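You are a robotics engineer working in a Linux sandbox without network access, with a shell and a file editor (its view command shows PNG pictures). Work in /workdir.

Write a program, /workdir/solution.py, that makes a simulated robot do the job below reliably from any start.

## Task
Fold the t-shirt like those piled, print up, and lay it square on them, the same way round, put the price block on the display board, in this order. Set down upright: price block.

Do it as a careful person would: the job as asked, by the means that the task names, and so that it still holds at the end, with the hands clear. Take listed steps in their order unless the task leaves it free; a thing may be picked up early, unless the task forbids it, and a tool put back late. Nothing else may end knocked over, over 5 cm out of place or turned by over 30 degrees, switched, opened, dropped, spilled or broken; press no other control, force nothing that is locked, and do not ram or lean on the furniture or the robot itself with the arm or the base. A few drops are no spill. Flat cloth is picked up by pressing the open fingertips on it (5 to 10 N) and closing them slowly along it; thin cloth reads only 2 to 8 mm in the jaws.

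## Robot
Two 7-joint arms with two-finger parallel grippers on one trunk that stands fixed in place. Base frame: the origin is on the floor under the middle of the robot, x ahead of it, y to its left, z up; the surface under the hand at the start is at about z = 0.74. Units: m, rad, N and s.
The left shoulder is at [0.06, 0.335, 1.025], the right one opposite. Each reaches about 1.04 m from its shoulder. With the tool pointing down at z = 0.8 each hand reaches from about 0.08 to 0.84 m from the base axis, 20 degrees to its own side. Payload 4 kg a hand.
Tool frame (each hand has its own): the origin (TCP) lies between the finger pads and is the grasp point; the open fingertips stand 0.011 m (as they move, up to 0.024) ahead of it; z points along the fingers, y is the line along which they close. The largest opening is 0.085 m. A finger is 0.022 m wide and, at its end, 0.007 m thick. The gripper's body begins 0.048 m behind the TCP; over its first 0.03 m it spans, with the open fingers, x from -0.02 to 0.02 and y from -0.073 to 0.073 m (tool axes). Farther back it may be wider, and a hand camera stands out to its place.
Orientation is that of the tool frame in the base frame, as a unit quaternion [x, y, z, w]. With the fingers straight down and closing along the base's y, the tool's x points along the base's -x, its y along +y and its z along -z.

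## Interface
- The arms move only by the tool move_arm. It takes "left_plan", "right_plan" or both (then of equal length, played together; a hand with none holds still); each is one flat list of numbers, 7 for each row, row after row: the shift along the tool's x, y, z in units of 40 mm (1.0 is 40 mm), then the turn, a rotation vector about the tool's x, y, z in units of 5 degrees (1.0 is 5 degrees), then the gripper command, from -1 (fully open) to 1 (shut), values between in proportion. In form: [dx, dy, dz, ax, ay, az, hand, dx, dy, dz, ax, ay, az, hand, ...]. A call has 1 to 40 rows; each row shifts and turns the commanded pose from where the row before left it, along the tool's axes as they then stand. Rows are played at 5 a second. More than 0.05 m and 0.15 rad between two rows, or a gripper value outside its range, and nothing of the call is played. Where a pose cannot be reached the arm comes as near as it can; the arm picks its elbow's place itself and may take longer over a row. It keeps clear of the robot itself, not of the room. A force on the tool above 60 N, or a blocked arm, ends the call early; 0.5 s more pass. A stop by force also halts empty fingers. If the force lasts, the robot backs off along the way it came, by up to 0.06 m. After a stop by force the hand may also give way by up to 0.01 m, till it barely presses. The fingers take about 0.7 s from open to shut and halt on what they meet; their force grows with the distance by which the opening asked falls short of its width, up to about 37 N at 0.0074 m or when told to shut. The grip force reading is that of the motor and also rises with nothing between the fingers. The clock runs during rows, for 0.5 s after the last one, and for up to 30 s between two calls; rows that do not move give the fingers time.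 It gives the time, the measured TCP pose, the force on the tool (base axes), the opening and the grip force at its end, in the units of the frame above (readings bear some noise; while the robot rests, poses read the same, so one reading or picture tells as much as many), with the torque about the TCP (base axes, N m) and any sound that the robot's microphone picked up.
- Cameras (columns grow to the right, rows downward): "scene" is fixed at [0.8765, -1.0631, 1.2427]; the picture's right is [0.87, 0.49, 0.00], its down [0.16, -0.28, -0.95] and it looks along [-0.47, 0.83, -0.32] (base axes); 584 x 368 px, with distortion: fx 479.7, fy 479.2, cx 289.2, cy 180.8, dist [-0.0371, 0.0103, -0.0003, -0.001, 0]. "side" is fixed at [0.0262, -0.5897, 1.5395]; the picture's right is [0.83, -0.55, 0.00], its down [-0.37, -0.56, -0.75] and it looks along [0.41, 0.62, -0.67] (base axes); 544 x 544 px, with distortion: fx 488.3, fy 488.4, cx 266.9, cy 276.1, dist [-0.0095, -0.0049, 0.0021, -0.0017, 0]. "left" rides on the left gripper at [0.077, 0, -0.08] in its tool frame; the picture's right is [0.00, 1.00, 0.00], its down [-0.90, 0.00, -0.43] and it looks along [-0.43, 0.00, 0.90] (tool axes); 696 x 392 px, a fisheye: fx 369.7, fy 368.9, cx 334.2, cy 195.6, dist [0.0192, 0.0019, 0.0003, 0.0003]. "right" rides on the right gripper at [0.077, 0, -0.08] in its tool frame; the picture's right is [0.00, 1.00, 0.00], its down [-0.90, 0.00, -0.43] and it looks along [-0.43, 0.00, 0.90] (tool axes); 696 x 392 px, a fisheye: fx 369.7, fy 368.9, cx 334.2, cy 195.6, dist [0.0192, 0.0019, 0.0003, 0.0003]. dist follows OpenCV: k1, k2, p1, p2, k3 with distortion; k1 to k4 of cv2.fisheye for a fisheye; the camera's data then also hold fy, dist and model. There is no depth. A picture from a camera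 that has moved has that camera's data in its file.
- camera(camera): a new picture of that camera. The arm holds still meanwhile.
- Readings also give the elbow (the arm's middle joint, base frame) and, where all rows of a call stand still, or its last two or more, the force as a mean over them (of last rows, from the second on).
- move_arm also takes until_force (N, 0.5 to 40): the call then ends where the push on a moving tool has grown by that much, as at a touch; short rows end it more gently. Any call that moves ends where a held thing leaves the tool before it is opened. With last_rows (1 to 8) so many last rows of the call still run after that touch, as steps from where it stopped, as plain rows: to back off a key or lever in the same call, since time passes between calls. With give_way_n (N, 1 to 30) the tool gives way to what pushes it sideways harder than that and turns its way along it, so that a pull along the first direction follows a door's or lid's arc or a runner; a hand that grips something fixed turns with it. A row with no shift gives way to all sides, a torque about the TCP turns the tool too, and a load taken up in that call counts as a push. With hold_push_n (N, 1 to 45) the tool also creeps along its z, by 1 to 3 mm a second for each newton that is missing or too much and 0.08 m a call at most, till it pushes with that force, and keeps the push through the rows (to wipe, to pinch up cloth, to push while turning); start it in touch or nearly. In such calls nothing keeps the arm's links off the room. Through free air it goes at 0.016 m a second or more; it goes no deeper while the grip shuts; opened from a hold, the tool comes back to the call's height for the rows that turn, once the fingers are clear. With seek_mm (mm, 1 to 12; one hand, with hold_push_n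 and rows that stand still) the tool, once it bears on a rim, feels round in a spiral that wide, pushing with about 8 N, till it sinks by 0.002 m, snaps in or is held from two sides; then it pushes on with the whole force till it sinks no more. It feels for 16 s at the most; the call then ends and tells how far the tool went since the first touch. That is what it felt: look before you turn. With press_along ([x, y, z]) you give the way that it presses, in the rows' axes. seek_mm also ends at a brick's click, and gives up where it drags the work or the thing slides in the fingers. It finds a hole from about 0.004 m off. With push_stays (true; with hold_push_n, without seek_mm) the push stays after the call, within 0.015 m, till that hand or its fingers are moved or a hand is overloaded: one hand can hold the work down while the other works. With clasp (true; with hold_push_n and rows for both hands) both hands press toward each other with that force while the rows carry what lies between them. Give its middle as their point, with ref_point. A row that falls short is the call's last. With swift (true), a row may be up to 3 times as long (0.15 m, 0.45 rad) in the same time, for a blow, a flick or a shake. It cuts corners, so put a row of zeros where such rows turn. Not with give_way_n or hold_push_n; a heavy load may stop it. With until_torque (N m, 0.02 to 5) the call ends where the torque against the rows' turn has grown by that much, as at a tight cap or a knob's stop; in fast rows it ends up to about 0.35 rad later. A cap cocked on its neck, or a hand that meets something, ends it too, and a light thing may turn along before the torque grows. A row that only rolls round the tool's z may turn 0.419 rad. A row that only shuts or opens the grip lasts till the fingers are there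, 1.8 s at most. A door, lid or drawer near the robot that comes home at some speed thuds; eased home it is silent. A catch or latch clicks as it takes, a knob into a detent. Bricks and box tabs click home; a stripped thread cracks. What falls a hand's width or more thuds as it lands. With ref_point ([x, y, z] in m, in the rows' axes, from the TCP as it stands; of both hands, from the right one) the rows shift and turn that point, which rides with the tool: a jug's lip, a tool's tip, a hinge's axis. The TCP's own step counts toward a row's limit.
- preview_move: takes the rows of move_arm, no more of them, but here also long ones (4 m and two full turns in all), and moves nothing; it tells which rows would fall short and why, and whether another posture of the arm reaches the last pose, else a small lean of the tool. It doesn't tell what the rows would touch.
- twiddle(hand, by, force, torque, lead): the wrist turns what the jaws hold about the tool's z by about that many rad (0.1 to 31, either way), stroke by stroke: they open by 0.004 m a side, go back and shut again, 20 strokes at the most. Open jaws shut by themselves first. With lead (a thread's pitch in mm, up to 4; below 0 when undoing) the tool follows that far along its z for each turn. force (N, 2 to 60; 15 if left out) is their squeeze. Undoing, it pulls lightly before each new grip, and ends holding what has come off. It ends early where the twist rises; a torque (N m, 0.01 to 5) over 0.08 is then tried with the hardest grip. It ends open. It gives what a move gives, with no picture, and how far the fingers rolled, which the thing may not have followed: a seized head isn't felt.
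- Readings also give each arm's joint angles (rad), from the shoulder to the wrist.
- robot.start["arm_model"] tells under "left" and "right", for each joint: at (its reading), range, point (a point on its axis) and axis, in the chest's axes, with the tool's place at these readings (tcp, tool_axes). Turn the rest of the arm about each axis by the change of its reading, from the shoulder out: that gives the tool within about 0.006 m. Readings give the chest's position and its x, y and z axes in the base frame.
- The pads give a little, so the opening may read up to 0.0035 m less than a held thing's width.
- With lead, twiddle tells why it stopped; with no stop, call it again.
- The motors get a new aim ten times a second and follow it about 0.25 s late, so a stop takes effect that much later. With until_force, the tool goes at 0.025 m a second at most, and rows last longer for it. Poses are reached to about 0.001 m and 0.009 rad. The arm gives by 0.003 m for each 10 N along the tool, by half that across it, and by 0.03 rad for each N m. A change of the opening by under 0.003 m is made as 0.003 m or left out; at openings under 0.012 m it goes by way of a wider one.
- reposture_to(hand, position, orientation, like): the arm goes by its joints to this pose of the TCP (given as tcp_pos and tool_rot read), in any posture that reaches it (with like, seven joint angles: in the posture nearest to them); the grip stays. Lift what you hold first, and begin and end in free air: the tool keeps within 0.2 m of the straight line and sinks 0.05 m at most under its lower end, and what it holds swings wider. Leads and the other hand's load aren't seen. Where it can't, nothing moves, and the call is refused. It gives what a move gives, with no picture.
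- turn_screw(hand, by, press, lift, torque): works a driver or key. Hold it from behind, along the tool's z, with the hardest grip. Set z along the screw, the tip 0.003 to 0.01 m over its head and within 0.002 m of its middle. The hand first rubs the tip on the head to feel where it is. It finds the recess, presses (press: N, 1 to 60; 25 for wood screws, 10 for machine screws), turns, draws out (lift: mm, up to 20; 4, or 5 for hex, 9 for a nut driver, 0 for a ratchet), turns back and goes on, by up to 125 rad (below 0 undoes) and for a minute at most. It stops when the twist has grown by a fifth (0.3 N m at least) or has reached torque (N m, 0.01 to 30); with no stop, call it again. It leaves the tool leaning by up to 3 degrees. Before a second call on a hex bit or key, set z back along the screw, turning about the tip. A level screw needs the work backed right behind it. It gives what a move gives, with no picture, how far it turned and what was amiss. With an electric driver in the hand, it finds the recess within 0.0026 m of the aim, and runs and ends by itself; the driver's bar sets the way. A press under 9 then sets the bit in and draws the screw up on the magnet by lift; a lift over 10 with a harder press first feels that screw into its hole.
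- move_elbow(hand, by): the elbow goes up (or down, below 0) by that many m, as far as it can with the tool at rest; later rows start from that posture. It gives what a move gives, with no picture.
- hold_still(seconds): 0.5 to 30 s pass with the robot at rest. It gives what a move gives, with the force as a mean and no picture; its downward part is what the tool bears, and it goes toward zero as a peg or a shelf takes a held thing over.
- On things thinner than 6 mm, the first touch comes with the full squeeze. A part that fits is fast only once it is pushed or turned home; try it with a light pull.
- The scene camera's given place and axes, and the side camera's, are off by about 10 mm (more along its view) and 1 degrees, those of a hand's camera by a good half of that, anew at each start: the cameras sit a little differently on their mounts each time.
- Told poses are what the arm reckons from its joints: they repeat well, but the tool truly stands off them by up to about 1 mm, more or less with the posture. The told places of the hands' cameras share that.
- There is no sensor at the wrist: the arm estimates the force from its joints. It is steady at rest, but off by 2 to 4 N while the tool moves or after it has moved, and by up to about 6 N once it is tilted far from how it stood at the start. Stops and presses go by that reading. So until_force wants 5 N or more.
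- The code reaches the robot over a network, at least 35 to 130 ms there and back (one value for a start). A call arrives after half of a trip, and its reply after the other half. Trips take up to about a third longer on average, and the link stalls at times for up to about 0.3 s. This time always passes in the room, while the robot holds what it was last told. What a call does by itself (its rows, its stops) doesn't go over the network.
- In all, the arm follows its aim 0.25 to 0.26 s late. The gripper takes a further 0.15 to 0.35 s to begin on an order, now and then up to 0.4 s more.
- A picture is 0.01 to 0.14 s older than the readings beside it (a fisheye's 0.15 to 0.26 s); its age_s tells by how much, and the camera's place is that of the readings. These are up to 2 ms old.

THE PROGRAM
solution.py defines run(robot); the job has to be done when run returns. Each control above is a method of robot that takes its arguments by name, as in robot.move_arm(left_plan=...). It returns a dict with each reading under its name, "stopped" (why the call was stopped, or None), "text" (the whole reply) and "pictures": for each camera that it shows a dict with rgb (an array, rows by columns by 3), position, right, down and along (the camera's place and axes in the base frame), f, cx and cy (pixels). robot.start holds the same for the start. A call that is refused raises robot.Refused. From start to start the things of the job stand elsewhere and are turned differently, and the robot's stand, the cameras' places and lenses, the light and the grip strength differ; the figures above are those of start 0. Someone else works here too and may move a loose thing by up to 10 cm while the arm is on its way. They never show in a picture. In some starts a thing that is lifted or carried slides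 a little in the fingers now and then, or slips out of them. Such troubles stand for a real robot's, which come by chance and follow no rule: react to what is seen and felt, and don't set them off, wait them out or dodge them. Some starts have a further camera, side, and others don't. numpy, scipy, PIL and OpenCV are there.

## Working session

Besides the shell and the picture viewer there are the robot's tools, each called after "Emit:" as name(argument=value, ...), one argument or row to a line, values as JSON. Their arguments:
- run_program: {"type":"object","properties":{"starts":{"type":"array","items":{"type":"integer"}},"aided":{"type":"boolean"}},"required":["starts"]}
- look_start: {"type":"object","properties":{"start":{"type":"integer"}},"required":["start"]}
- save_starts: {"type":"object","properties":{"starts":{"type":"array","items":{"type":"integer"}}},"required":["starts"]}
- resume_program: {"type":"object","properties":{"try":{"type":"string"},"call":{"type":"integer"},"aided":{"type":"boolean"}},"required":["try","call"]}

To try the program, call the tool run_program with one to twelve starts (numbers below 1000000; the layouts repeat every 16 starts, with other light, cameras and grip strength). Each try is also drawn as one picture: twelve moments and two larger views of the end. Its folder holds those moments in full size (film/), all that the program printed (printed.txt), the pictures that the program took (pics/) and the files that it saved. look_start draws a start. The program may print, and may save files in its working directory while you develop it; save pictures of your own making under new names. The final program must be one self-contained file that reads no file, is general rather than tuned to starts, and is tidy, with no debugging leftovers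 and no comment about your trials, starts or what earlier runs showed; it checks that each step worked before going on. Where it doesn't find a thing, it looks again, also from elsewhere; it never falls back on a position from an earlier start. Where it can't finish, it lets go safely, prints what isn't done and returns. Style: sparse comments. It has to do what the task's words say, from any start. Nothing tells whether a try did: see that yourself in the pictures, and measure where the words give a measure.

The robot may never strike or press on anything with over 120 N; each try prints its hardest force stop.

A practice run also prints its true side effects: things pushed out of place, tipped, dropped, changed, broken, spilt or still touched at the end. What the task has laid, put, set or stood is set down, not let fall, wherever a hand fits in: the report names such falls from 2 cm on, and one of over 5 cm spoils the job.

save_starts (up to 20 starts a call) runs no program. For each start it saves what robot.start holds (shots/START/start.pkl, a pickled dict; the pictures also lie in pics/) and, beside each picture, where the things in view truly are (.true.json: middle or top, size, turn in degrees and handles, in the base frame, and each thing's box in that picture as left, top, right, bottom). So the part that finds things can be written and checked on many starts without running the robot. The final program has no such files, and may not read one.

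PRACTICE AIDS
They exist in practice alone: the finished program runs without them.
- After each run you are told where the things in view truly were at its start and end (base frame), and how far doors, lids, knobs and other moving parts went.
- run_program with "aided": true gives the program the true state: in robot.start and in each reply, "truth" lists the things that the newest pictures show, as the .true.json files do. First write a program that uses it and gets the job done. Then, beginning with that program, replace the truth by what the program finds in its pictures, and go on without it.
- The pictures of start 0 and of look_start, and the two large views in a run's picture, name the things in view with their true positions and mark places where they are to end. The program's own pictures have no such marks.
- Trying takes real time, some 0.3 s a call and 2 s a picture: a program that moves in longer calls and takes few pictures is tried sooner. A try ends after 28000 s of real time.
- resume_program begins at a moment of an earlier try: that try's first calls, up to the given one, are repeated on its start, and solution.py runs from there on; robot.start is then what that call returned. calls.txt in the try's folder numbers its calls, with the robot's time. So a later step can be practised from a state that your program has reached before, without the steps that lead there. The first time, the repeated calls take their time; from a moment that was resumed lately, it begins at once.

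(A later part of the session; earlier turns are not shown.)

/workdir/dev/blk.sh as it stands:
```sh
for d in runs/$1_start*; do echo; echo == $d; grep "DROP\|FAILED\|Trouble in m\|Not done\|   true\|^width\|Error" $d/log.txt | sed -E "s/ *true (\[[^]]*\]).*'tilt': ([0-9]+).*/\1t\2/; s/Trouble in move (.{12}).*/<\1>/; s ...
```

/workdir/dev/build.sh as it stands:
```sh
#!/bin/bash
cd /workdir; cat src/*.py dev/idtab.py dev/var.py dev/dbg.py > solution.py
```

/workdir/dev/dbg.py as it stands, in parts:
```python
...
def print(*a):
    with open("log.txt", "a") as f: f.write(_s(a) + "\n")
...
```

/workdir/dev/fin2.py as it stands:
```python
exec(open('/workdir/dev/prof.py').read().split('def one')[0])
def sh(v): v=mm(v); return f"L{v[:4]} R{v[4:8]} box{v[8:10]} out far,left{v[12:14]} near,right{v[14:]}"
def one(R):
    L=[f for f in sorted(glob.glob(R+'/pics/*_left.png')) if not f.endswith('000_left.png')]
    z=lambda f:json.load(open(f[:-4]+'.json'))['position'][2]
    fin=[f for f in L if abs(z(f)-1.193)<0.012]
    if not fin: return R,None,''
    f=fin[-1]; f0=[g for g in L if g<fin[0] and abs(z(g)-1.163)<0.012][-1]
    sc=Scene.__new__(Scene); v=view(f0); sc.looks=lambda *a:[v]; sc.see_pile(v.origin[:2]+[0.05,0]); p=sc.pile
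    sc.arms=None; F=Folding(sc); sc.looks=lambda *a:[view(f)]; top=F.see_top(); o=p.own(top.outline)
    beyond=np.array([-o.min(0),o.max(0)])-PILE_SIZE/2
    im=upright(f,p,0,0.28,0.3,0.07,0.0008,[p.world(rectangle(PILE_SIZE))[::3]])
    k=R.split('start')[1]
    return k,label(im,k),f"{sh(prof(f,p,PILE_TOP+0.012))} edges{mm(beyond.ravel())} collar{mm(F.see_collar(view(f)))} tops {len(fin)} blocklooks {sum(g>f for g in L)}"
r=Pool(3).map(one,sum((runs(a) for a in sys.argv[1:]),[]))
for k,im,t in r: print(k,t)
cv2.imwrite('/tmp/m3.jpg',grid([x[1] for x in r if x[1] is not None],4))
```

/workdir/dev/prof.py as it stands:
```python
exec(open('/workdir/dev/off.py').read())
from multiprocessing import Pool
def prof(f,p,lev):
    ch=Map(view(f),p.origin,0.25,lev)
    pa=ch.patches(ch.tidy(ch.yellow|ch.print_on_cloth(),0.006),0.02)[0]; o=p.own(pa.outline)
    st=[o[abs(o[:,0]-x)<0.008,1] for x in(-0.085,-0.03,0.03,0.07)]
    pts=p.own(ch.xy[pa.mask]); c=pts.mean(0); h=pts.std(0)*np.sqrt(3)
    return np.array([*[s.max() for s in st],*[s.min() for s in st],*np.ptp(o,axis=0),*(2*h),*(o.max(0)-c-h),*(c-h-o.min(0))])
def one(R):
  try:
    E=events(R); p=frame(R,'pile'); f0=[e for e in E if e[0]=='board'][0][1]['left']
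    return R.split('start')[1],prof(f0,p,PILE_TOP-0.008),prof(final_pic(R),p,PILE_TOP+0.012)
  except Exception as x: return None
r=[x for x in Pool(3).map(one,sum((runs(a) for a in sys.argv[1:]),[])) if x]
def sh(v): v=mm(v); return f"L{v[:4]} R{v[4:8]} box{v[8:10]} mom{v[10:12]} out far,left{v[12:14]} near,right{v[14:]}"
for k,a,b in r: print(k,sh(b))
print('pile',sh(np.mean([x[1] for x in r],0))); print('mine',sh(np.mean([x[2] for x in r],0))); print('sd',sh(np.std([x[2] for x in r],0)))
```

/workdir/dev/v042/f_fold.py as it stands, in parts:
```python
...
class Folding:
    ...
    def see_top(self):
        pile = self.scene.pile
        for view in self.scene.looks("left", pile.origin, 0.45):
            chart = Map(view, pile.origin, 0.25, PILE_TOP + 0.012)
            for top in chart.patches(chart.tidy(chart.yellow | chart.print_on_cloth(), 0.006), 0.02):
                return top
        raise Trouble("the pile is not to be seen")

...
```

```bash
cd /workdir && bash dev/blk.sh 047
```

```text
== runs/047_start0
[-0.033, 0.244]t0 w0.056 F2 <stopped in r> [-0.009, 0.24]t0 [-0.008, 0.24]t0 w0.056 F2 w0.056 F3 [-0.023, 0.26]t0 w0.056 F3 w0.056 F3 [-0.02, 0.257]t90 w0.056 F2 w0.056 F2 
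DROP 1 [-0.135, -0.0]t90 w0.056 F2 w0.056 F4 [-0.024, 0.259]t90 w0.056 F1 w0.056 F1 [-0.021, 0.264]t0 w0.056 F1 w0.056 F0 [-0.133, -0.002]t0 [-0.133, -0.002]t0 w0.056 F1 w0.056 F1 [-0.022, 0.26]t0 w0.057 F4 w0.057 F2 
DROP -1 [-0.022, 0.265]t90 w0.056 F3 w0.056 F2 [-0.022, 0.262]t0 w0.056 F2 w0.056 F1 [-0.132, -0.0]t0 
== runs/047_start14
[-0.151, 0.201]t0 w0.056 F3 w0.056 F3 [-0.019, -0.266]t0 w0.056 F3 w0.056 F4 [-0.02, -0.263]t90 w0.056 F2 w0.056 F3 
DROP 1 [-0.133, -0.0]t90 w0.056 F2 w0.056 F2 [-0.02, -0.265]t90 w0.056 F2 w0.056 F2 [-0.019, -0.264]t0 w0.056 F2 w0.056 F4 [-0.13, -0.001]t0 [-0.13, 0.0]t0 w0.056 F3 w0.056 F3 [-0.021, -0.263]t0 w0.056 F2 w0.056 F2 
DROP -1 [-0.02, -0.257]t90 w0.056 F3 w0.056 F4 [-0.02, -0.27]t0 w0.056 F1 w0.056 F3 [-0.131, -0.001]t0 
== runs/047_start4
[-0.092, 0.225]t0 w0.056 F2 w0.056 F2 [-0.023, 0.261]t0 w0.056 F3 w0.056 F3 [-0.022, 0.264]t90 w0.056 F1 w0.056 F2 
DROP 1 [-0.135, 0.002]t90 w0.056 F0 w0.056 F1 [-0.022, 0.262]t90 w0.056 F2 w0.056 F2 [-0.023, 0.264]t0 w0.056 F2 w0.056 F3 [-0.132, 0.002]t0 [-0.132, 0.002]t0 w0.056 F0 w0.056 F2 [-0.022, 0.263]t0 w0.056 F3 w0.056 F1 
DROP -1 [-0.021, 0.262]t90 w0.056 F2 w0.056 F3 [-0.027, 0.265]t0 w0.056 F2 <stopped in r> [-0.037, 0.271]t0 w0.056 F2 w0.056 F5 [-0.132, 0.001]t0 
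== runs/047_start6
[-0.125, 0.247]t0 w0.056 F4 w0.056 F2 [-0.07, 0.262]t0 w0.056 F2 w0.056 F5 [-0.091, 0.283]t180 w0.056 F4 w0.056 F3 
DROP 1 [-0.128, 0.001]t180 [-0.128, 0.001]t180 w0.056 F3 w0.056 F2 [-0.07, 0.259]t180 w0.056 F4 w0.056 F1 
DROP -1 [-0.069, 0.26]t90 w0.056 F3 w0.056 F2 [-0.069, 0.261]t0 w0.056 F1 w0.056 F3 [-0.13, 0.001]t0 
== runs/047_start7
[-0.097, 0.255]t0 w0.056 F2 w0.056 F1 [-0.022, 0.263]t0 w0.056 F2 w0.056 F0 [-0.019, 0.261]t90 w0.056 F2 <stopped in r> 
DROP 1 [-0.137, 0.029]t90 w0.056 F1 w0.056 F1 [-0.024, 0.265]t90 w0.056 F1 w0.056 F1 [-0.018, 0.257]t0 w0.056 F1 w0.056 F1 [-0.129, 0.002]t0 [-0.129, 0.002]t0 w0.056 F1 w0.056 F2 [-0.021, 0.261]t0 w0.056 F1 w0.056 F2 
DROP -1 [-0.018, 0.26]t90 w0.056 F1 w0.056 F2 [-0.029, 0.269]t0 w0.056 F2 w0.056 F2 [-0.129, 0.001]t0 
== runs/047_start9
[-0.129, 0.236]t0 w0.056 F1 w0.056 F3 [-0.018, 0.262]t0 w0.056 F2 w0.056 F2 [-0.022, 0.263]t90 w0.056 F1 w0.056 F1 
DROP 1 [-0.134, -0.001]t90 w0.056 F2 w0.056 F2 [-0.021, 0.267]t90 w0.056 F2 w0.056 F2 [-0.02, 0.263]t0 w0.056 F2 w0.056 F2 [-0.131, 0.001]t0 [-0.131, 0.001]t0 w0.056 F2 w0.056 F2 [-0.02, 0.261]t0 w0.056 F4 w0.056 F2 
DROP -1 [-0.021, 0.263]t90 w0.056 F1 w0.056 F1 [-0.027, 0.274]t0 w0.056 F3 w0.056 F3 [-0.13, 0.002]t0 
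```

```bash
cd /workdir && cat > dev/var.py <<'E'

class _Done(BaseException): pass
def _inspect(self):
    self.see_top()
    return False
Folding.inspect = _inspect
_unf = Folding.unfold
def _u(self, *a):
    print("TAKEN", _unf(self, *a))
    self.see_top()
    raise _Done()
Folding.unfold = _u
_run0 = run
def run(robot):
    with suppress(_Done): _run0(robot)
E
dev/build.sh; mkdir -p dev/v047; cp src/*.py dev/v047
```

```text
(no output)
```

Emit:
run_program(
  starts=[14,30,22,17,20,23],
  aided=true,
)

```text
start 14: the program ran to its end; ended at 214 s after 88 calls; force stops 0; side effects: none; picture: runs/048_start14/film.png
truly, at the start (base frame, m): yellow t-shirt middle [0.518, 0.024, 0.772], its own corners (two of the hem, then the upper outer ends) [[0.447, -0.013, 0.741], [0.51, 0.024, 0.741], [0.603, -0.046, 0.741], [0.436, 0.071, 0.741]], the middle of its top edge [0.604, 0.037, 0.745], 20% lying open; price block middle [0.414, 0.911, 0.758], turned -81.0 degrees; display board top [0.381, 0.712, 0.752], turned -105.0 degrees; folded yellow t-shirt middle [0.539, 0.667, 0.783], turned -105.0 degrees; folded yellow t-shirt middle [0.542, 0.669, 0.762], turned -106.0 degrees; display board middle [0.507, 0.678, 0.746], turned -105.0 degrees
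truly, at the end (base frame, m): yellow t-shirt middle [0.532, 0.65, 0.807], its own corners (two of the hem, then the upper outer ends) [[0.627, 0.685, 0.796], [0.598, 0.601, 0.797], [0.594, 0.666, 0.805], [0.571, 0.584, 0.804]], the middle of its top edge [0.657, 0.627, 0.787], 27% lying open; price block middle [0.414, 0.911, 0.758], turned -81.0 degrees; display board top [0.382, 0.712, 0.752], turned -105.0 degrees; folded yellow t-shirt middle [0.54, 0.665, 0.783], turned -104.0 degrees; folded yellow t-shirt middle [0.543, 0.669, 0.762], turned -106.0 degrees; display board middle [0.507, 0.678, 0.746], turned -105.0 degrees

start 30: the program ran to its end; ended at 218 s after 88 calls; force stops 0; side effects: none; picture: runs/048_start30/film.png
truly, at the start (base frame, m): yellow t-shirt middle [0.518, 0.024, 0.772], its own corners (two of the hem, then the upper outer ends) [[0.447, -0.013, 0.741], [0.51, 0.024, 0.741], [0.603, -0.046, 0.741], [0.436, 0.071, 0.741]], the middle of its top edge [0.604, 0.037, 0.745], 20% lying open; price block middle [0.414, 0.911, 0.758], turned -81.0 degrees; display board top [0.381, 0.712, 0.752], turned -105.0 degrees; display board middle [0.507, 0.678, 0.746], turned -105.0 degrees; folded yellow t-shirt middle [0.539, 0.667, 0.783], turned -105.0 degrees; folded yellow t-shirt middle [0.542, 0.669, 0.762], turned -106.0 degrees
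truly, at the end (base frame, m): yellow t-shirt middle [0.584, 0.197, 0.759], its own corners (two of the hem, then the upper outer ends) [[0.449, 0.175, 0.741], [0.411, 0.156, 0.753], [0.606, 0.17, 0.793], [0.565, 0.215, 0.744]], the middle of its top edge [0.725, 0.25, 0.749], 34% lying open; price block middle [0.414, 0.911, 0.758], turned -81.0 degrees; display board top [0.381, 0.712, 0.752], turned -105.0 degrees; folded yellow t-shirt middle [0.539, 0.666, 0.783], turned -105.0 degrees; folded yellow t-shirt middle [0.542, 0.669, 0.762], turned -106.0 degrees; display board middle [0.507, 0.678, 0.746], turned -105.0 degrees

start 22: the program ran to its end; ended at 205 s after 84 calls; force stops 0; side effects: none; picture: runs/048_start22/film.png
truly, at the start (base frame, m): yellow t-shirt middle [0.707, -0.388, 0.772], its own corners (two of the hem, then the upper outer ends) [[0.63, -0.367, 0.741], [0.701, -0.383, 0.741], [0.722, -0.497, 0.741], [0.679, -0.298, 0.741]], the middle of its top edge [0.779, -0.436, 0.745], 20% lying open; price block middle [0.599, 0.504, 0.758], turned -114.0 degrees; display board top [0.57, 0.258, 0.752], turned -95.0 degrees; folded yellow t-shirt middle [0.732, 0.241, 0.783], turned -95.0 degrees; display board middle [0.699, 0.246, 0.746], turned -95.0 degrees; folded yellow t-shirt middle [0.735, 0.243, 0.762], turned -96.0 degrees
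truly, at the end (base frame, m): yellow t-shirt middle [0.648, -0.139, 0.755], its own corners (two of the hem, then the upper outer ends) [[0.579, -0.255, 0.742], [0.512, -0.251, 0.753], [0.706, -0.141, 0.763], [0.636, -0.25, 0.752]], the middle of its top edge [0.791, -0.053, 0.744], 38% lying open; price block middle [0.599, 0.504, 0.758], turned -114.0 degrees; display board top [0.57, 0.258, 0.752], turned -95.0 degrees; folded yellow t-shirt middle [0.733, 0.24, 0.783], turned -95.0 degrees; folded yellow t-shirt middle [0.735, 0.243, 0.762], turned -96.0 degrees; display board middle [0.699, 0.246, 0.746], turned -95.0 degrees

start 17: the program ran to its end; ended at 194 s after 78 calls; force stops 0; side effects: none; picture: runs/048_start17/film.png
truly, at the start (base frame, m): yellow t-shirt middle [0.639, -0.446, 0.772], its own corners (two of the hem, then the upper outer ends) [[0.561, -0.434, 0.741], [0.633, -0.441, 0.741], [0.666, -0.553, 0.741], [0.602, -0.359, 0.741]], the middle of its top edge [0.716, -0.487, 0.745], 21% lying open; price block middle [0.585, 0.312, 0.758], turned -87.0 degrees; display board top [0.515, 0.114, 0.752], turned -88.0 degrees; folded yellow t-shirt middle [0.679, 0.118, 0.783], turned -87.0 degrees; display board middle [0.645, 0.119, 0.746], turned -88.0 degrees; folded yellow t-shirt middle [0.681, 0.121, 0.762], turned -89.0 degrees
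truly, at the end (base frame, m): yellow t-shirt middle [0.606, -0.249, 0.757], its own corners (two of the hem, then the upper outer ends) [[0.508, -0.357, 0.741], [0.58, -0.42, 0.742], [0.656, -0.193, 0.741], [0.58, -0.307, 0.741]], the middle of its top edge [0.702, -0.125, 0.742], 30% lying open; price block middle [0.585, 0.312, 0.758], turned -87.0 degrees; display board top [0.515, 0.114, 0.752], turned -88.0 degrees; folded yellow t-shirt middle [0.679, 0.118, 0.783], turned -87.0 degrees; folded yellow t-shirt middle [0.681, 0.121, 0.762], turned -89.0 degrees; display board middle [0.645, 0.119, 0.746], turned -88.0 degrees

start 20: the program ran to its end; ended at 215 s after 86 calls; force stops 0; side effects: none; picture: runs/048_start20/film.png
truly, at the start (base frame, m): yellow t-shirt middle [0.443, -0.579, 0.772], its own corners (two of the hem, then the upper outer ends) [[0.364, -0.569, 0.741], [0.437, -0.575, 0.741], [0.473, -0.685, 0.741], [0.403, -0.493, 0.741]], the middle of its top edge [0.521, -0.617, 0.745], 21% lying open; price block middle [0.411, 0.31, 0.758], turned -92.0 degrees; display board top [0.377, 0.084, 0.752], turned -88.0 degrees; folded yellow t-shirt middle [0.54, 0.087, 0.783], turned -88.0 degrees; display board middle [0.507, 0.088, 0.746], turned -88.0 degrees; folded yellow t-shirt middle [0.543, 0.09, 0.762], turned -89.0 degrees
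truly, at the end (base frame, m): yellow t-shirt middle [0.569, -0.283, 0.759], its own corners (two of the hem, then the upper outer ends) [[0.502, -0.353, 0.742], [0.43, -0.416, 0.742], [0.63, -0.313, 0.762], [0.582, -0.276, 0.744]], the middle of its top edge [0.637, -0.138, 0.746], 30% lying open; price block middle [0.411, 0.31, 0.758], turned -92.0 degrees; display board top [0.377, 0.084, 0.752], turned -88.0 degrees; folded yellow t-shirt middle [0.539, 0.087, 0.783], turned -87.0 degrees; folded yellow t-shirt middle [0.543, 0.09, 0.762], turned -89.0 degrees; display board middle [0.507, 0.088, 0.746], turned -88.0 degrees

start 23: the program ran to its end; ended at 227 s after 86 calls; force stops 0; side effects: none; picture: runs/048_start23/film.png
truly, at the start (base frame, m): yellow t-shirt middle [0.389, -0.446, 0.772], its own corners (two of the hem, then the upper outer ends) [[0.313, -0.467, 0.741], [0.382, -0.444, 0.741], [0.458, -0.532, 0.741], [0.32, -0.382, 0.741]], the middle of its top edge [0.476, -0.451, 0.745], 21% lying open; price block middle [0.358, 0.454, 0.758], turned -83.0 degrees; display board top [0.311, 0.197, 0.752], turned -93.0 degrees; folded yellow t-shirt middle [0.474, 0.187, 0.783], turned -92.0 degrees; folded yellow t-shirt middle [0.477, 0.19, 0.762], turned -94.0 degrees; display board middle [0.441, 0.191, 0.746], turned -93.0 degrees
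truly, at the end (base frame, m): yellow t-shirt middle [0.569, -0.191, 0.757], its own corners (two of the hem, then the upper outer ends) [[0.427, -0.302, 0.742], [0.424, -0.319, 0.745], [0.557, -0.175, 0.775], [0.605, -0.235, 0.741]], the middle of its top edge [0.709, -0.092, 0.744], 35% lying open; price block middle [0.358, 0.454, 0.758], turned -83.0 degrees; display board top [0.311, 0.197, 0.752], turned -93.0 degrees; folded yellow t-shirt middle [0.475, 0.186, 0.783], turned -92.0 degrees; folded yellow t-shirt middle [0.477, 0.19, 0.762], turned -94.0 degrees; display board middle [0.441, 0.191, 0.746], turned -93.0 degrees
```

```bash
cd /workdir && for d in runs/048_start*; do echo == $d; grep -A8 ">unfold" $d/log.txt | grep -v "   pic" | cut -c1-110; done
```

```text
== runs/048_start14
>unfold #77  [0.605, 0.597] 0.053 [0.539, 0.665]
Trouble in pinch the fingers caught no cloth
>put_down #84 
TAKEN False
see_top  #87
END real 1541
== runs/048_start17
>unfold #70  [0.762, 0.075] 0.053 [0.68, 0.12]
pinch t=179 real=1243 | l at=[0.762, 0.075, 0.053] w=4.4 F=[1.2, 0.6, 2.3] o=[17, 16, 43]
carry t=182 real=1289 | l at=[0.68, 0.12, 0.54] w=3.6 F=[1.9, -0.4, -0.9] o=[34, -12, 43]
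carry t=190 real=1372 | l at=[0.703, -0.094, 0.015] w=2.8 F=[-1.5, -1.0, -0.7] o=[10, -7, 43]
TAKEN True
see_top  #77
END real 1399
== runs/048_start20
>unfold #78  [0.626, 0.045] 0.053 [0.543, 0.091]
pinch t=199 real=1432 | l at=[0.626, 0.045, 0.053] w=3.6 F=[-4.0, 0.3, 8.9] o=[0, 0, 61]
carry t=202 real=1473 | l at=[0.543, 0.091, 0.54] w=1.5 F=[-2.4, -0.2, 1.0] o=[19, -10, 61]
carry t=209 real=1528 | l at=[0.673, -0.122, 0.015] w=1.5 F=[-3.0, 1.4, 0.1] o=[9, -7, 61]
TAKEN True
see_top  #85
END real 1548
== runs/048_start22
>unfold #76  [0.809, 0.186] 0.053 [0.733, 0.241]
pinch t=190 real=1522 | l at=[0.809, 0.186, 0.053] w=6.0 F=[-0.4, 0.1, 10.1] o=[16, 14, 42]
carry t=193 real=1554 | l at=[0.733, 0.241, 0.54] w=2.8 F=[2.2, 0.5, 0.9] o=[38, -5, 42]
carry t=200 real=1611 | l at=[0.775, 0.01, 0.015] w=2.4 F=[3.4, -2.4, 2.2] o=[13, -6, 42]
TAKEN True
see_top  #83
END real 1629
== runs/048_start23
>unfold #77  [0.554, 0.135] 0.053 [0.476, 0.187]
pinch t=210 real=1506 | l at=[0.554, 0.135, 0.053] w=2.0 F=[-0.6, 0.5, 9.7] o=[0, 0, 57]
carry t=213 real=1541 | l at=[0.476, 0.187, 0.54] w=1.5 F=[1.1, -0.6, -1.4] o=[14, -5, 57]
carry t=220 real=1595 | l at=[0.684, -0.032, 0.015] w=1.5 F=[1.6, -0.1, -0.1] o=[3, -2, 57]
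TAKEN True
see_top  #85
END real 1617
== runs/048_start30
>unfold #78  [0.606, 0.602] 0.053 [0.54, 0.67]
pinch t=203 real=1561 | l at=[0.601, 0.606, 0.053] w=1.9 F=[-0.1, 1.0, 6.3] o=[0, 0, 44]
carry t=206 real=1590 | l at=[0.54, 0.67, 0.54] w=1.9 F=[2.0, -0.9, 1.2] o=[23, 16, 44]
carry t=213 real=1641 | l at=[0.74, 0.316, 0.015] w=1.9 F=[0.6, 0.0, 0.4] o=[0, 0, 44]
TAKEN True
see_top  #87
END real 1655
```

```bash
cd /workdir && : > dev/var.py && cat src/*.py > solution.py && python3 -c "import solution" && sed -n '/the price block$/,$p' solution.py | sed -n 14,130p; awk 'length>135' solution.py | wc -l
```

```text
def effort(frame, lean):
    return max(0, *strain("left", pose(frame.origin, 0, lean * frame.ahead, frame.angle, BLOCK[1])))


class Pricing:
    TIPPING = (-25, 45)

    def __init__(self, scene):
        self.scene, self.arms = scene, scene.arms
        self.free = (-BOARD_SIZE[0] / 2, scene.board.own(scene.pile.origin)[0] - PILE_SIZE[0] / 2 - 0.01)

    def goal(self):
        """The middle of the board's free strip in front of the pile."""
        board = self.scene.board
        return Frame(board.world([np.mean(self.free), 0]), board.angle)

    def tipping_place(self):
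        """A place beside the board where the hand has room to tip a fallen block upright."""
        places = (Frame(self.scene.board.world([along, side * 0.26]), -side * angle)
                  for side in (1, -1) for along in (-0.02, 0.03, -0.07) for angle in range(0, 76, 15))
        return min(places, key=lambda place: max(effort(place, 1.3 * lean) for lean in self.TIPPING))

    def on_board(self, xy, margin=0):
        return (abs(self.scene.board.own(xy)) < BOARD_SIZE / 2 + margin).all()

    def spot(self, view, near, reach):
        """The block's frame and the side of its head; None if the picture doesn't show it."""
        chart = Map(view, near, reach, BLOCK[2], 0.002)
        for rough in chart.patches(chart.red, 0.0008):
            close = Map(view, rough.middle, 0.08, BLOCK[2] + BOARD_TOP * self.on_board(rough.middle), 0.001)
            for patch in close.patches(close.red, 0.0008):
                block, misfit = fit_box(patch, BLOCK)
                if misfit < 0.006:
                    return block, head_side(view, block, close.height)
        return None

    def find(self):
        near = self.scene.board.world([-0.08, 0.06])
        for view in self.scene.looks("left", near, 0.38):
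            found = self.scene.see_board(view, near) and self.spot(view, near, 0.4)
            if found:
                return found
        raise Trouble("the price block is not to be seen")

    def hand_at(self, frame, lean, z, opening=BLOCK[1] - 0.012):
        return pose(frame.origin, z + 0.007, lean * frame.ahead, frame.angle, opening)

    def check_grip(self):
        if not -0.006 < self.arms.width("left") - BLOCK[1] < 0.012:
            raise Trouble("the price block is not in the fingers")

    def grip(self, block, lean):
        """Grips the block by its ends, following it if it is moved meanwhile. Tells where it then is."""
        a = self.arms
        for _ in range(5):
            floor = BOARD_TOP * self.on_board(block.origin, 0.047)
            clear = alter(a.at["left"], z=max(a.at["left"][2], 0.13))
            a.go({"left": [clear] + [self.hand_at(block, lean, z, OPEN) for z in (0.12, floor + 0.045, floor + 0.045)]})
            found = self.spot(self.scene.view("left"), block.origin, 0.2)
            if not found:
                raise Trouble("the price block has been moved")
            before, block = block, found[0]
            if norm(before.origin - block.origin) < 0.012 and abs(before.angle - block.angle) < 45:
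                break
        a.go({"left": [self.hand_at(block, lean, floor + z, 0.075) for z in (0.045, 0)] + [self.hand_at(block, lean, floor)] * 4}, 0.02)
        self.check_grip()
        return block

    def round_pile(self, start, end):
        """The corners on the way from one place to another."""
        front = self.goal()

        def way_out(along, across):
            aside = np.sign(across) * 0.165
            return [[along, max(across, aside, key=abs)], [0.004, aside]] if along > 0.015 and abs(across) > 0.11 else []

        start, end = front.own([start, end])
        if start[1] * end[1] > 0 and min(abs(start[1]), abs(end[1])) > 0.15:
            return []
        return [front.world(p) for p in way_out(*start) + way_out(*end)[::-1]]

    def move(self, block, to, leans=None):
        """leans: the hand's as it picks the block up and as it sets it down."""
        lean = min((8, 4, 0, -4, -8, 16, 24), key=lambda t: max(effort(block, t), effort(to, t)))
        first, last = leans or (lean, lean)
        block = self.grip(block, first)
        # High enough for the block to clear the board's edge even when it has slid down to the fingertips.
        height = BOARD_TOP + BLOCK[2] - 0.005
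        way = [Frame(p, to.angle) for p in self.round_pile(block.origin, to.origin)] + [to]
        self.arms.go({"left": [self.hand_at(block, first, height)] + [self.hand_at(f, last, height) for f in way]}, 0.02)
        self.check_grip()
        self.arms.feel("left", self.hand_at(to, last, BOARD_TOP * self.on_board(to.origin) - 0.004), 6)

    def let_go(self):
        s = alter(self.arms.at["left"], opening=0.078)
        self.arms.go({"left": [s, s, s, alter(s, up=0.04), alter(s, z=max(s[2] + 0.04, 0.17))]}, 0.03)

    def run(self):
        for tries_left in range(8, -1, -1):
            block, head = self.find()
            to = self.tipping_place() if head else self.goal()
            there = norm(block.origin - to.origin) < 0.02
            if there and self.on_board(block.world(rectangle(BLOCK[:2]))):
                return
            if tries_left:
                tipping = head and there and abs(block.angle - to.angle) < 15
                with suppress(Trouble):
                    self.move(block, to, self.TIPPING[::head] if tipping else None)
                self.let_go()
        raise Trouble("the price block would not stand on the board")


def run(robot):
    to_do = ["fold the t-shirt and lay it on the pile", "put the price block on the display board"]
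    scene = Scene(robot, Arms(robot))
    folding = Folding(scene)
2
```

Emit:
run_program(
  starts=[172,173,174,175,176,177,178,179,180,181,182,183],
)

```text
start 172: the program ran to its end; ended at 212 s after 86 calls; force stops 0; side effects: none; picture: runs/049_start172/film.png
truly, at the start (base frame, m): yellow t-shirt middle [0.678, -0.338, 0.772], its own corners (two of the hem, then the upper outer ends) [[0.599, -0.327, 0.741], [0.672, -0.333, 0.741], [0.707, -0.444, 0.741], [0.639, -0.252, 0.741]], the middle of its top edge [0.756, -0.377, 0.745], 21% lying open; price block middle [0.587, 0.545, 0.758], turned -91.0 degrees; display board top [0.509, 0.3, 0.752], turned -93.0 degrees; folded yellow t-shirt middle [0.672, 0.289, 0.783], turned -92.0 degrees; display board middle [0.639, 0.293, 0.746], turned -93.0 degrees; folded yellow t-shirt middle [0.675, 0.292, 0.762], turned -94.0 degrees
truly, at the end (base frame, m): yellow t-shirt middle [0.666, 0.292, 0.806], its own corners (two of the hem, then the upper outer ends) [[0.749, 0.317, 0.795], [0.736, 0.239, 0.797], [0.714, 0.328, 0.809], [0.737, 0.246, 0.799]], the middle of its top edge [0.796, 0.277, 0.79], 29% lying open; price block middle [0.511, 0.302, 0.77], turned -93.0 degrees; display board top [0.509, 0.3, 0.752], turned -93.0 degrees; folded yellow t-shirt middle [0.672, 0.289, 0.783], turned -92.0 degrees; display board middle [0.639, 0.293, 0.746], turned -93.0 degrees; folded yellow t-shirt middle [0.675, 0.292, 0.762], turned -94.0 degrees

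start 173: the program ran to its end; ended at 210 s after 86 calls; force stops 0; side effects: none; picture: runs/049_start173/film.png
truly, at the start (base frame, m): yellow t-shirt middle [0.645, -0.473, 0.772], its own corners (two of the hem, then the upper outer ends) [[0.57, -0.448, 0.741], [0.64, -0.467, 0.741], [0.655, -0.583, 0.741], [0.623, -0.381, 0.741]], the middle of its top edge [0.715, -0.525, 0.745], 20% lying open; price block middle [0.534, 0.4, 0.758], turned -64.0 degrees; display board top [0.452, 0.15, 0.752], turned -85.0 degrees; folded yellow t-shirt middle [0.615, 0.161, 0.783], turned -84.0 degrees; display board middle [0.582, 0.161, 0.746], turned -85.0 degrees; folded yellow t-shirt middle [0.618, 0.165, 0.762], turned -86.0 degrees
truly, at the end (base frame, m): yellow t-shirt middle [0.601, 0.153, 0.807], its own corners (two of the hem, then the upper outer ends) [[0.697, 0.162, 0.799], [0.698, 0.119, 0.804], [0.64, 0.194, 0.806], [0.645, 0.098, 0.812]], the middle of its top edge [0.718, 0.162, 0.795], 25% lying open; price block middle [0.452, 0.151, 0.77], turned -85.0 degrees; display board top [0.452, 0.15, 0.752], turned -85.0 degrees; folded yellow t-shirt middle [0.615, 0.161, 0.783], turned -84.0 degrees; display board middle [0.582, 0.161, 0.746], turned -85.0 degrees; folded yellow t-shirt middle [0.618, 0.165, 0.762], turned -86.0 degrees

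start 174: the program ran to its end; ended at 227 s after 90 calls; force stops 0; side effects: none; picture: runs/049_start174/film.png
truly, at the start (base frame, m): yellow t-shirt middle [0.518, 0.024, 0.772], its own corners (two of the hem, then the upper outer ends) [[0.447, -0.013, 0.741], [0.51, 0.024, 0.741], [0.603, -0.046, 0.741], [0.436, 0.072, 0.741]], the middle of its top edge [0.604, 0.037, 0.745], 20% lying open; price block middle [0.413, 0.911, 0.758], turned -81.0 degrees; display board top [0.381, 0.712, 0.752], turned -105.0 degrees; folded yellow t-shirt middle [0.538, 0.667, 0.783], turned -105.0 degrees; folded yellow t-shirt middle [0.542, 0.669, 0.762], turned -106.0 degrees; display board middle [0.507, 0.678, 0.746], turned -105.0 degrees
truly, at the end (base frame, m): yellow t-shirt middle [0.533, 0.669, 0.806], its own corners (two of the hem, then the upper outer ends) [[0.629, 0.708, 0.795], [0.596, 0.602, 0.8], [0.57, 0.687, 0.813], [0.586, 0.618, 0.804]], the middle of its top edge [0.655, 0.636, 0.79], 29% lying open; price block middle [0.379, 0.714, 0.77], turned -106.0 degrees; display board top [0.381, 0.712, 0.752], turned -105.0 degrees; folded yellow t-shirt middle [0.538, 0.671, 0.783], turned -104.0 degrees; display board middle [0.507, 0.678, 0.746], turned -105.0 degrees; folded yellow t-shirt middle [0.542, 0.669, 0.762], turned -106.0 degrees

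start 175: the program ran to its end; ended at 264 s after 109 calls; force stops 0; side effects: none; picture: runs/049_start175/film.png
truly, at the start (base frame, m): yellow t-shirt middle [0.459, -0.403, 0.772], its own corners (two of the hem, then the upper outer ends) [[0.382, -0.422, 0.741], [0.452, -0.401, 0.741], [0.526, -0.491, 0.741], [0.392, -0.337, 0.741]], the middle of its top edge [0.546, -0.411, 0.745], 21% lying open; price block middle [0.43, 0.504, 0.758], turned -69.0 degrees; display board top [0.365, 0.31, 0.752], turned -93.0 degrees; folded yellow t-shirt middle [0.528, 0.298, 0.783], turned -93.0 degrees; folded yellow t-shirt middle [0.531, 0.301, 0.762], turned -94.0 degrees; display board middle [0.495, 0.302, 0.746], turned -93.0 degrees
truly, at the end (base frame, m): yellow t-shirt middle [0.522, 0.292, 0.807], its own corners (two of the hem, then the upper outer ends) [[0.617, 0.352, 0.795], [0.599, 0.22, 0.801], [0.56, 0.312, 0.81], [0.567, 0.242, 0.806]], the middle of its top edge [0.646, 0.287, 0.795], 29% lying open; price block middle [0.366, 0.303, 0.77], turned -93.0 degrees; display board top [0.365, 0.31, 0.752], turned -93.0 degrees; folded yellow t-shirt middle [0.528, 0.299, 0.783], turned -92.0 degrees; folded yellow t-shirt middle [0.531, 0.301, 0.762], turned -94.0 degrees; display board middle [0.495, 0.302, 0.746], turned -93.0 degrees

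start 176: the program ran to its end; ended at 245 s after 105 calls; force stops 0; side effects: tee price tipped; tee price on the floor; picture: runs/049_start176/film.png
truly, at the start (base frame, m): yellow t-shirt middle [0.53, -0.367, 0.772], its own corners (two of the hem, then the upper outer ends) [[0.456, -0.396, 0.741], [0.522, -0.366, 0.741], [0.608, -0.446, 0.741], [0.454, -0.311, 0.741]], the middle of its top edge [0.617, -0.363, 0.745], 20% lying open; price block middle [0.404, 0.467, 0.758], turned -84.0 degrees; display board top [0.376, 0.209, 0.752], turned -74.0 degrees; folded yellow t-shirt middle [0.534, 0.252, 0.783], turned -73.0 degrees; folded yellow t-shirt middle [0.536, 0.256, 0.762], turned -74.0 degrees; display board middle [0.501, 0.245, 0.746], turned -74.0 degrees
truly, at the end (base frame, m): yellow t-shirt middle [0.518, 0.249, 0.806], its own corners (two of the hem, then the upper outer ends) [[0.586, 0.341, 0.795], [0.604, 0.235, 0.8], [0.559, 0.277, 0.806], [0.584, 0.234, 0.808]], the middle of its top edge [0.64, 0.28, 0.795], 29% lying open; price block middle [0.458, 0.38, 0.015], turned -98.0 degrees; display board top [0.376, 0.209, 0.752], turned -74.0 degrees; folded yellow t-shirt middle [0.534, 0.247, 0.783], turned -74.0 degrees; folded yellow t-shirt middle [0.536, 0.255, 0.762], turned -75.0 degrees; display board middle [0.501, 0.245, 0.746], turned -74.0 degrees
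Not done: put the price block on the display board (the price block is not to be seen).

start 177: the program ran to its end; ended at 551 s after 205 calls; force stops 0; side effects: none; picture: runs/049_start177/film.png
truly, at the start (base frame, m): yellow t-shirt middle [0.639, -0.447, 0.772], its own corners (two of the hem, then the upper outer ends) [[0.561, -0.434, 0.741], [0.633, -0.442, 0.741], [0.666, -0.553, 0.741], [0.602, -0.36, 0.741]], the middle of its top edge [0.716, -0.487, 0.745], 21% lying open; price block middle [0.585, 0.312, 0.758], turned -87.0 degrees; display board top [0.515, 0.114, 0.752], turned -88.0 degrees; folded yellow t-shirt middle [0.679, 0.118, 0.783], turned -87.0 degrees; display board middle [0.645, 0.119, 0.746], turned -88.0 degrees; folded yellow t-shirt middle [0.681, 0.121, 0.762], turned -89.0 degrees
truly, at the end (base frame, m): yellow t-shirt middle [0.668, 0.117, 0.806], its own corners (two of the hem, then the upper outer ends) [[0.746, 0.19, 0.803], [0.759, 0.067, 0.798], [0.711, 0.16, 0.812], [0.73, 0.117, 0.811]], the middle of its top edge [0.788, 0.131, 0.795], 30% lying open; price block middle [0.515, 0.117, 0.77], turned -88.0 degrees; display board top [0.515, 0.114, 0.752], turned -88.0 degrees; folded yellow t-shirt middle [0.677, 0.12, 0.783], turned -87.0 degrees; display board middle [0.645, 0.119, 0.746], turned -88.0 degrees; folded yellow t-shirt middle [0.681, 0.122, 0.762], turned -88.0 degrees

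start 178: the program ran to its end; ended at 203 s after 80 calls; force stops 0; side effects: none; picture: runs/049_start178/film.png
truly, at the start (base frame, m): yellow t-shirt middle [0.652, -0.438, 0.772], its own corners (two of the hem, then the upper outer ends) [[0.573, -0.447, 0.741], [0.645, -0.435, 0.741], [0.707, -0.534, 0.741], [0.592, -0.365, 0.741]], the middle of its top edge [0.737, -0.456, 0.745], 21% lying open; price block middle [0.511, 0.403, 0.758], turned -84.0 degrees; display board top [0.46, 0.152, 0.752], turned -87.0 degrees; folded yellow t-shirt middle [0.624, 0.158, 0.783], turned -86.0 degrees; display board middle [0.59, 0.158, 0.746], turned -87.0 degrees; folded yellow t-shirt middle [0.626, 0.161, 0.762], turned -88.0 degrees
truly, at the end (base frame, m): yellow t-shirt middle [0.617, 0.154, 0.807], its own corners (two of the hem, then the upper outer ends) [[0.704, 0.184, 0.796], [0.708, 0.131, 0.807], [0.66, 0.19, 0.808], [0.664, 0.1, 0.806]], the middle of its top edge [0.74, 0.145, 0.795], 26% lying open; price block middle [0.46, 0.151, 0.77], turned -88.0 degrees; display board top [0.46, 0.152, 0.752], turned -87.0 degrees; folded yellow t-shirt middle [0.623, 0.158, 0.783], turned -86.0 degrees; display board middle [0.59, 0.158, 0.746], turned -87.0 degrees; folded yellow t-shirt middle [0.626, 0.161, 0.762], turned -88.0 degrees

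start 179: the program ran to its end; ended at 249 s after 107 calls; force stops 0; side effects: none; picture: runs/049_start179/film.png
truly, at the start (base frame, m): yellow t-shirt middle [0.681, -0.469, 0.772], its own corners (two of the hem, then the upper outer ends) [[0.604, -0.449, 0.741], [0.676, -0.463, 0.741], [0.697, -0.578, 0.741], [0.652, -0.379, 0.741]], the middle of its top edge [0.754, -0.516, 0.745], 21% lying open; price block middle [0.519, 0.378, 0.758], turned -63.0 degrees; display board top [0.461, 0.207, 0.752], turned -97.0 degrees; folded yellow t-shirt middle [0.623, 0.185, 0.783], turned -96.0 degrees; folded yellow t-shirt middle [0.626, 0.188, 0.762], turned -98.0 degrees; display board middle [0.59, 0.191, 0.746], turned -97.0 degrees
truly, at the end (base frame, m): yellow t-shirt middle [0.611, 0.185, 0.807], its own corners (two of the hem, then the upper outer ends) [[0.709, 0.232, 0.799], [0.692, 0.138, 0.805], [0.655, 0.211, 0.811], [0.649, 0.147, 0.813]], the middle of its top edge [0.731, 0.159, 0.795], 28% lying open; price block middle [0.46, 0.206, 0.77], turned -97.0 degrees; display board top [0.461, 0.207, 0.752], turned -97.0 degrees; folded yellow t-shirt middle [0.623, 0.185, 0.783], turned -96.0 degrees; display board middle [0.59, 0.191, 0.746], turned -97.0 degrees; folded yellow t-shirt middle [0.626, 0.188, 0.762], turned -98.0 degrees

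start 180: the program ran to its end; ended at 250 s after 101 calls; force stops 0; side effects: none; picture: runs/049_start180/film.png
truly, at the start (base frame, m): yellow t-shirt middle [0.443, -0.579, 0.772], its own corners (two of the hem, then the upper outer ends) [[0.364, -0.569, 0.741], [0.437, -0.575, 0.741], [0.473, -0.685, 0.741], [0.403, -0.494, 0.741]], the middle of its top edge [0.521, -0.618, 0.745], 21% lying open; price block middle [0.411, 0.31, 0.758], turned -92.0 degrees; display board top [0.377, 0.084, 0.752], turned -88.0 degrees; folded yellow t-shirt middle [0.54, 0.087, 0.783], turned -88.0 degrees; folded yellow t-shirt middle [0.543, 0.09, 0.762], turned -89.0 degrees; display board middle [0.507, 0.088, 0.746], turned -88.0 degrees
truly, at the end (base frame, m): yellow t-shirt middle [0.524, 0.087, 0.806], its own corners (two of the hem, then the upper outer ends) [[0.619, 0.135, 0.795], [0.612, 0.038, 0.802], [0.575, 0.101, 0.803], [0.58, 0.042, 0.803]], the middle of its top edge [0.642, 0.101, 0.795], 27% lying open; price block middle [0.374, 0.086, 0.77], turned -89.0 degrees; display board top [0.377, 0.084, 0.752], turned -88.0 degrees; folded yellow t-shirt middle [0.54, 0.089, 0.783], turned -87.0 degrees; display board middle [0.507, 0.088, 0.746], turned -88.0 degrees; folded yellow t-shirt middle [0.543, 0.091, 0.762], turned -89.0 degrees

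start 181: the program ran to its end; ended at 200 s after 83 calls; force stops 0; side effects: none; picture: runs/049_start181/film.png
truly, at the start (base frame, m): yellow t-shirt middle [0.505, -0.269, 0.772], its own corners (two of the hem, then the upper outer ends) [[0.426, -0.275, 0.741], [0.498, -0.265, 0.741], [0.557, -0.366, 0.741], [0.447, -0.193, 0.741]], the middle of its top edge [0.589, -0.289, 0.745], 21% lying open; price block middle [0.473, 0.503, 0.758], turned -101.0 degrees; display board top [0.426, 0.291, 0.752], turned -88.0 degrees; folded yellow t-shirt middle [0.589, 0.295, 0.783], turned -87.0 degrees; folded yellow t-shirt middle [0.592, 0.298, 0.762], turned -88.0 degrees; display board middle [0.556, 0.296, 0.746], turned -88.0 degrees
truly, at the end (base frame, m): yellow t-shirt middle [0.578, 0.295, 0.807], its own corners (two of the hem, then the upper outer ends) [[0.669, 0.349, 0.795], [0.665, 0.271, 0.801], [0.624, 0.321, 0.81], [0.621, 0.253, 0.815]], the middle of its top edge [0.702, 0.3, 0.796], 27% lying open; price block middle [0.426, 0.291, 0.77], turned -88.0 degrees; display board top [0.426, 0.291, 0.752], turned -88.0 degrees; folded yellow t-shirt middle [0.589, 0.295, 0.783], turned -87.0 degrees; display board middle [0.556, 0.296, 0.746], turned -88.0 degrees; folded yellow t-shirt middle [0.592, 0.299, 0.762], turned -88.0 degrees

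start 182: the program ran to its end; ended at 246 s after 99 calls; force stops 0; side effects: none; picture: runs/049_start182/film.png
truly, at the start (base frame, m): yellow t-shirt middle [0.707, -0.388, 0.772], its own corners (two of the hem, then the upper outer ends) [[0.63, -0.367, 0.741], [0.701, -0.383, 0.741], [0.722, -0.497, 0.741], [0.679, -0.298, 0.741]], the middle of its top edge [0.779, -0.436, 0.745], 20% lying open; price block middle [0.599, 0.504, 0.758], turned -114.0 degrees; display board top [0.57, 0.258, 0.752], turned -95.0 degrees; folded yellow t-shirt middle [0.732, 0.241, 0.783], turned -95.0 degrees
truly, at the end (base frame, m): yellow t-shirt middle [0.721, 0.251, 0.804], its own corners (two of the hem, then the upper outer ends) [[0.823, 0.331, 0.791], [0.798, 0.178, 0.801], [0.777, 0.269, 0.805], [0.802, 0.233, 0.796]], the middle of its top edge [0.837, 0.233, 0.795], 30% lying open; price block middle [0.569, 0.261, 0.77], turned -96.0 degrees; display board top [0.57, 0.258, 0.752], turned -95.0 degrees; folded yellow t-shirt middle [0.73, 0.244, 0.783], turned -94.0 degrees; display board middle [0.699, 0.246, 0.746], turned -95.0 degrees; folded yellow t-shirt middle [0.735, 0.244, 0.762], turned -96.0 degrees

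start 183: the program ran to its end; ended at 223 s after 92 calls; force stops 0; side effects: none; picture: runs/049_start183/film.png
truly, at the start (base frame, m): yellow t-shirt middle [0.389, -0.446, 0.772], its own corners (two of the hem, then the upper outer ends) [[0.313, -0.467, 0.741], [0.382, -0.444, 0.741], [0.458, -0.532, 0.741], [0.32, -0.382, 0.741]], the middle of its top edge [0.476, -0.451, 0.745], 21% lying open; price block middle [0.358, 0.454, 0.758], turned -83.0 degrees; display board top [0.311, 0.197, 0.752], turned -93.0 degrees; folded yellow t-shirt middle [0.474, 0.187, 0.783], turned -92.0 degrees; folded yellow t-shirt middle [0.477, 0.19, 0.762], turned -94.0 degrees; display board middle [0.441, 0.191, 0.746], turned -93.0 degrees
truly, at the end (base frame, m): yellow t-shirt middle [0.468, 0.187, 0.809], its own corners (two of the hem, then the upper outer ends) [[0.555, 0.222, 0.796], [0.545, 0.133, 0.8], [0.522, 0.224, 0.813], [0.516, 0.136, 0.812]], the middle of its top edge [0.586, 0.181, 0.795], 27% lying open; price block middle [0.31, 0.2, 0.77], turned -93.0 degrees; display board top [0.311, 0.197, 0.752], turned -93.0 degrees; folded yellow t-shirt middle [0.474, 0.187, 0.783], turned -92.0 degrees; display board middle [0.441, 0.191, 0.746], turned -93.0 degrees; folded yellow t-shirt middle [0.477, 0.19, 0.762], turned -94.0 degrees
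```

```bash
cd /workdir && python3 dev/fin2.py 049; cat runs/049_*/printed.txt
```

```text
172 L[84, 87, 95, 97] R[-79, -81, -93, -94] box[248, 191] out far,left[8, 8] near,right[10, 9] edges[5, 0, 14, 3] collar[122, -2] tops 1 blocklooks 3
173 L[79, 82, 84, 86] R[-84, -88, -94, -94] box[232, 180] out far,left[9, 6] near,right[9, 5] edges[9, 0, -6, -9] collar[102, -4] tops 1 blocklooks 3
174 L[90, 95, 99, 98] R[-90, -90, -98, -91] box[236, 198] out far,left[8, 6] near,right[5, 8] edges[3, 4, 4, 4] collar[114, 9] tops 3 blocklooks 3
175 L[79, 87, 98, 100] R[-93, -99, -102, -100] box[236, 202] out far,left[7, 13] near,right[8, 4] edges[1, 8, 6, 6] collar[115, -1] tops 3 blocklooks 5
176 L[84, 94, 97, 98] R[-89, -90, -90, -90] box[238, 190] out far,left[8, 7] near,right[4, 3] edges[8, -2, 1, 3] collar[110, 3] tops 2 blocklooks 7
177 L[89, 95, 98, 97] R[-90, -90, -95, -95] box[241, 195] out far,left[11, 5] near,right[7, 4] edges[8, 2, 4, 4] collar[112, 9] tops 4 blocklooks 3
178 L[81, 83, 84, 87] R[-82, -85, -90, -90] box[239, 178] out far,left[9, 5] near,right[5, 6] edges[2, -3, 7, -8] collar[112, -10] tops 1 blocklooks 3
179 L[85, 89, 94, 95] R[-83, -86, -94, -99] box[235, 194] out far,left[7, 5] near,right[5, 11] edges[4, 5, 2, 0] collar[111, -10] tops 1 blocklooks 10
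180 L[82, 91, 98, 98] R[-79, -79, -98, -98] box[233, 197] out far,left[7, 7] near,right[10, 13] edges[10, 4, -5, 4] collar[131, 18] tops 2 blocklooks 3
181 L[81, 85, 96, 97] R[-79, -82, -89, -87] box[234, 187] out far,left[7, 11] near,right[5, 5] edges[3, -6, 2, 3] collar[108, 8] tops 1 blocklooks 3
182 L[94, 104, 107, 111] R[-78, -84, -95, -97] box[240, 208] out far,left[11, 9] near,right[10, 11] edges[10, 3, 1, 17] collar[106, 5] tops 3 blocklooks 4
183 L[83, 87, 93, 95] R[-79, -90, -95, -94] box[232, 192] out far,left[5, 8] near,right[10, 7] edges[1, 2, 1, 1] collar[113, 5] tops 1 blocklooks 3
Not done: put the price block on the display board (the price block is not to be seen).
```

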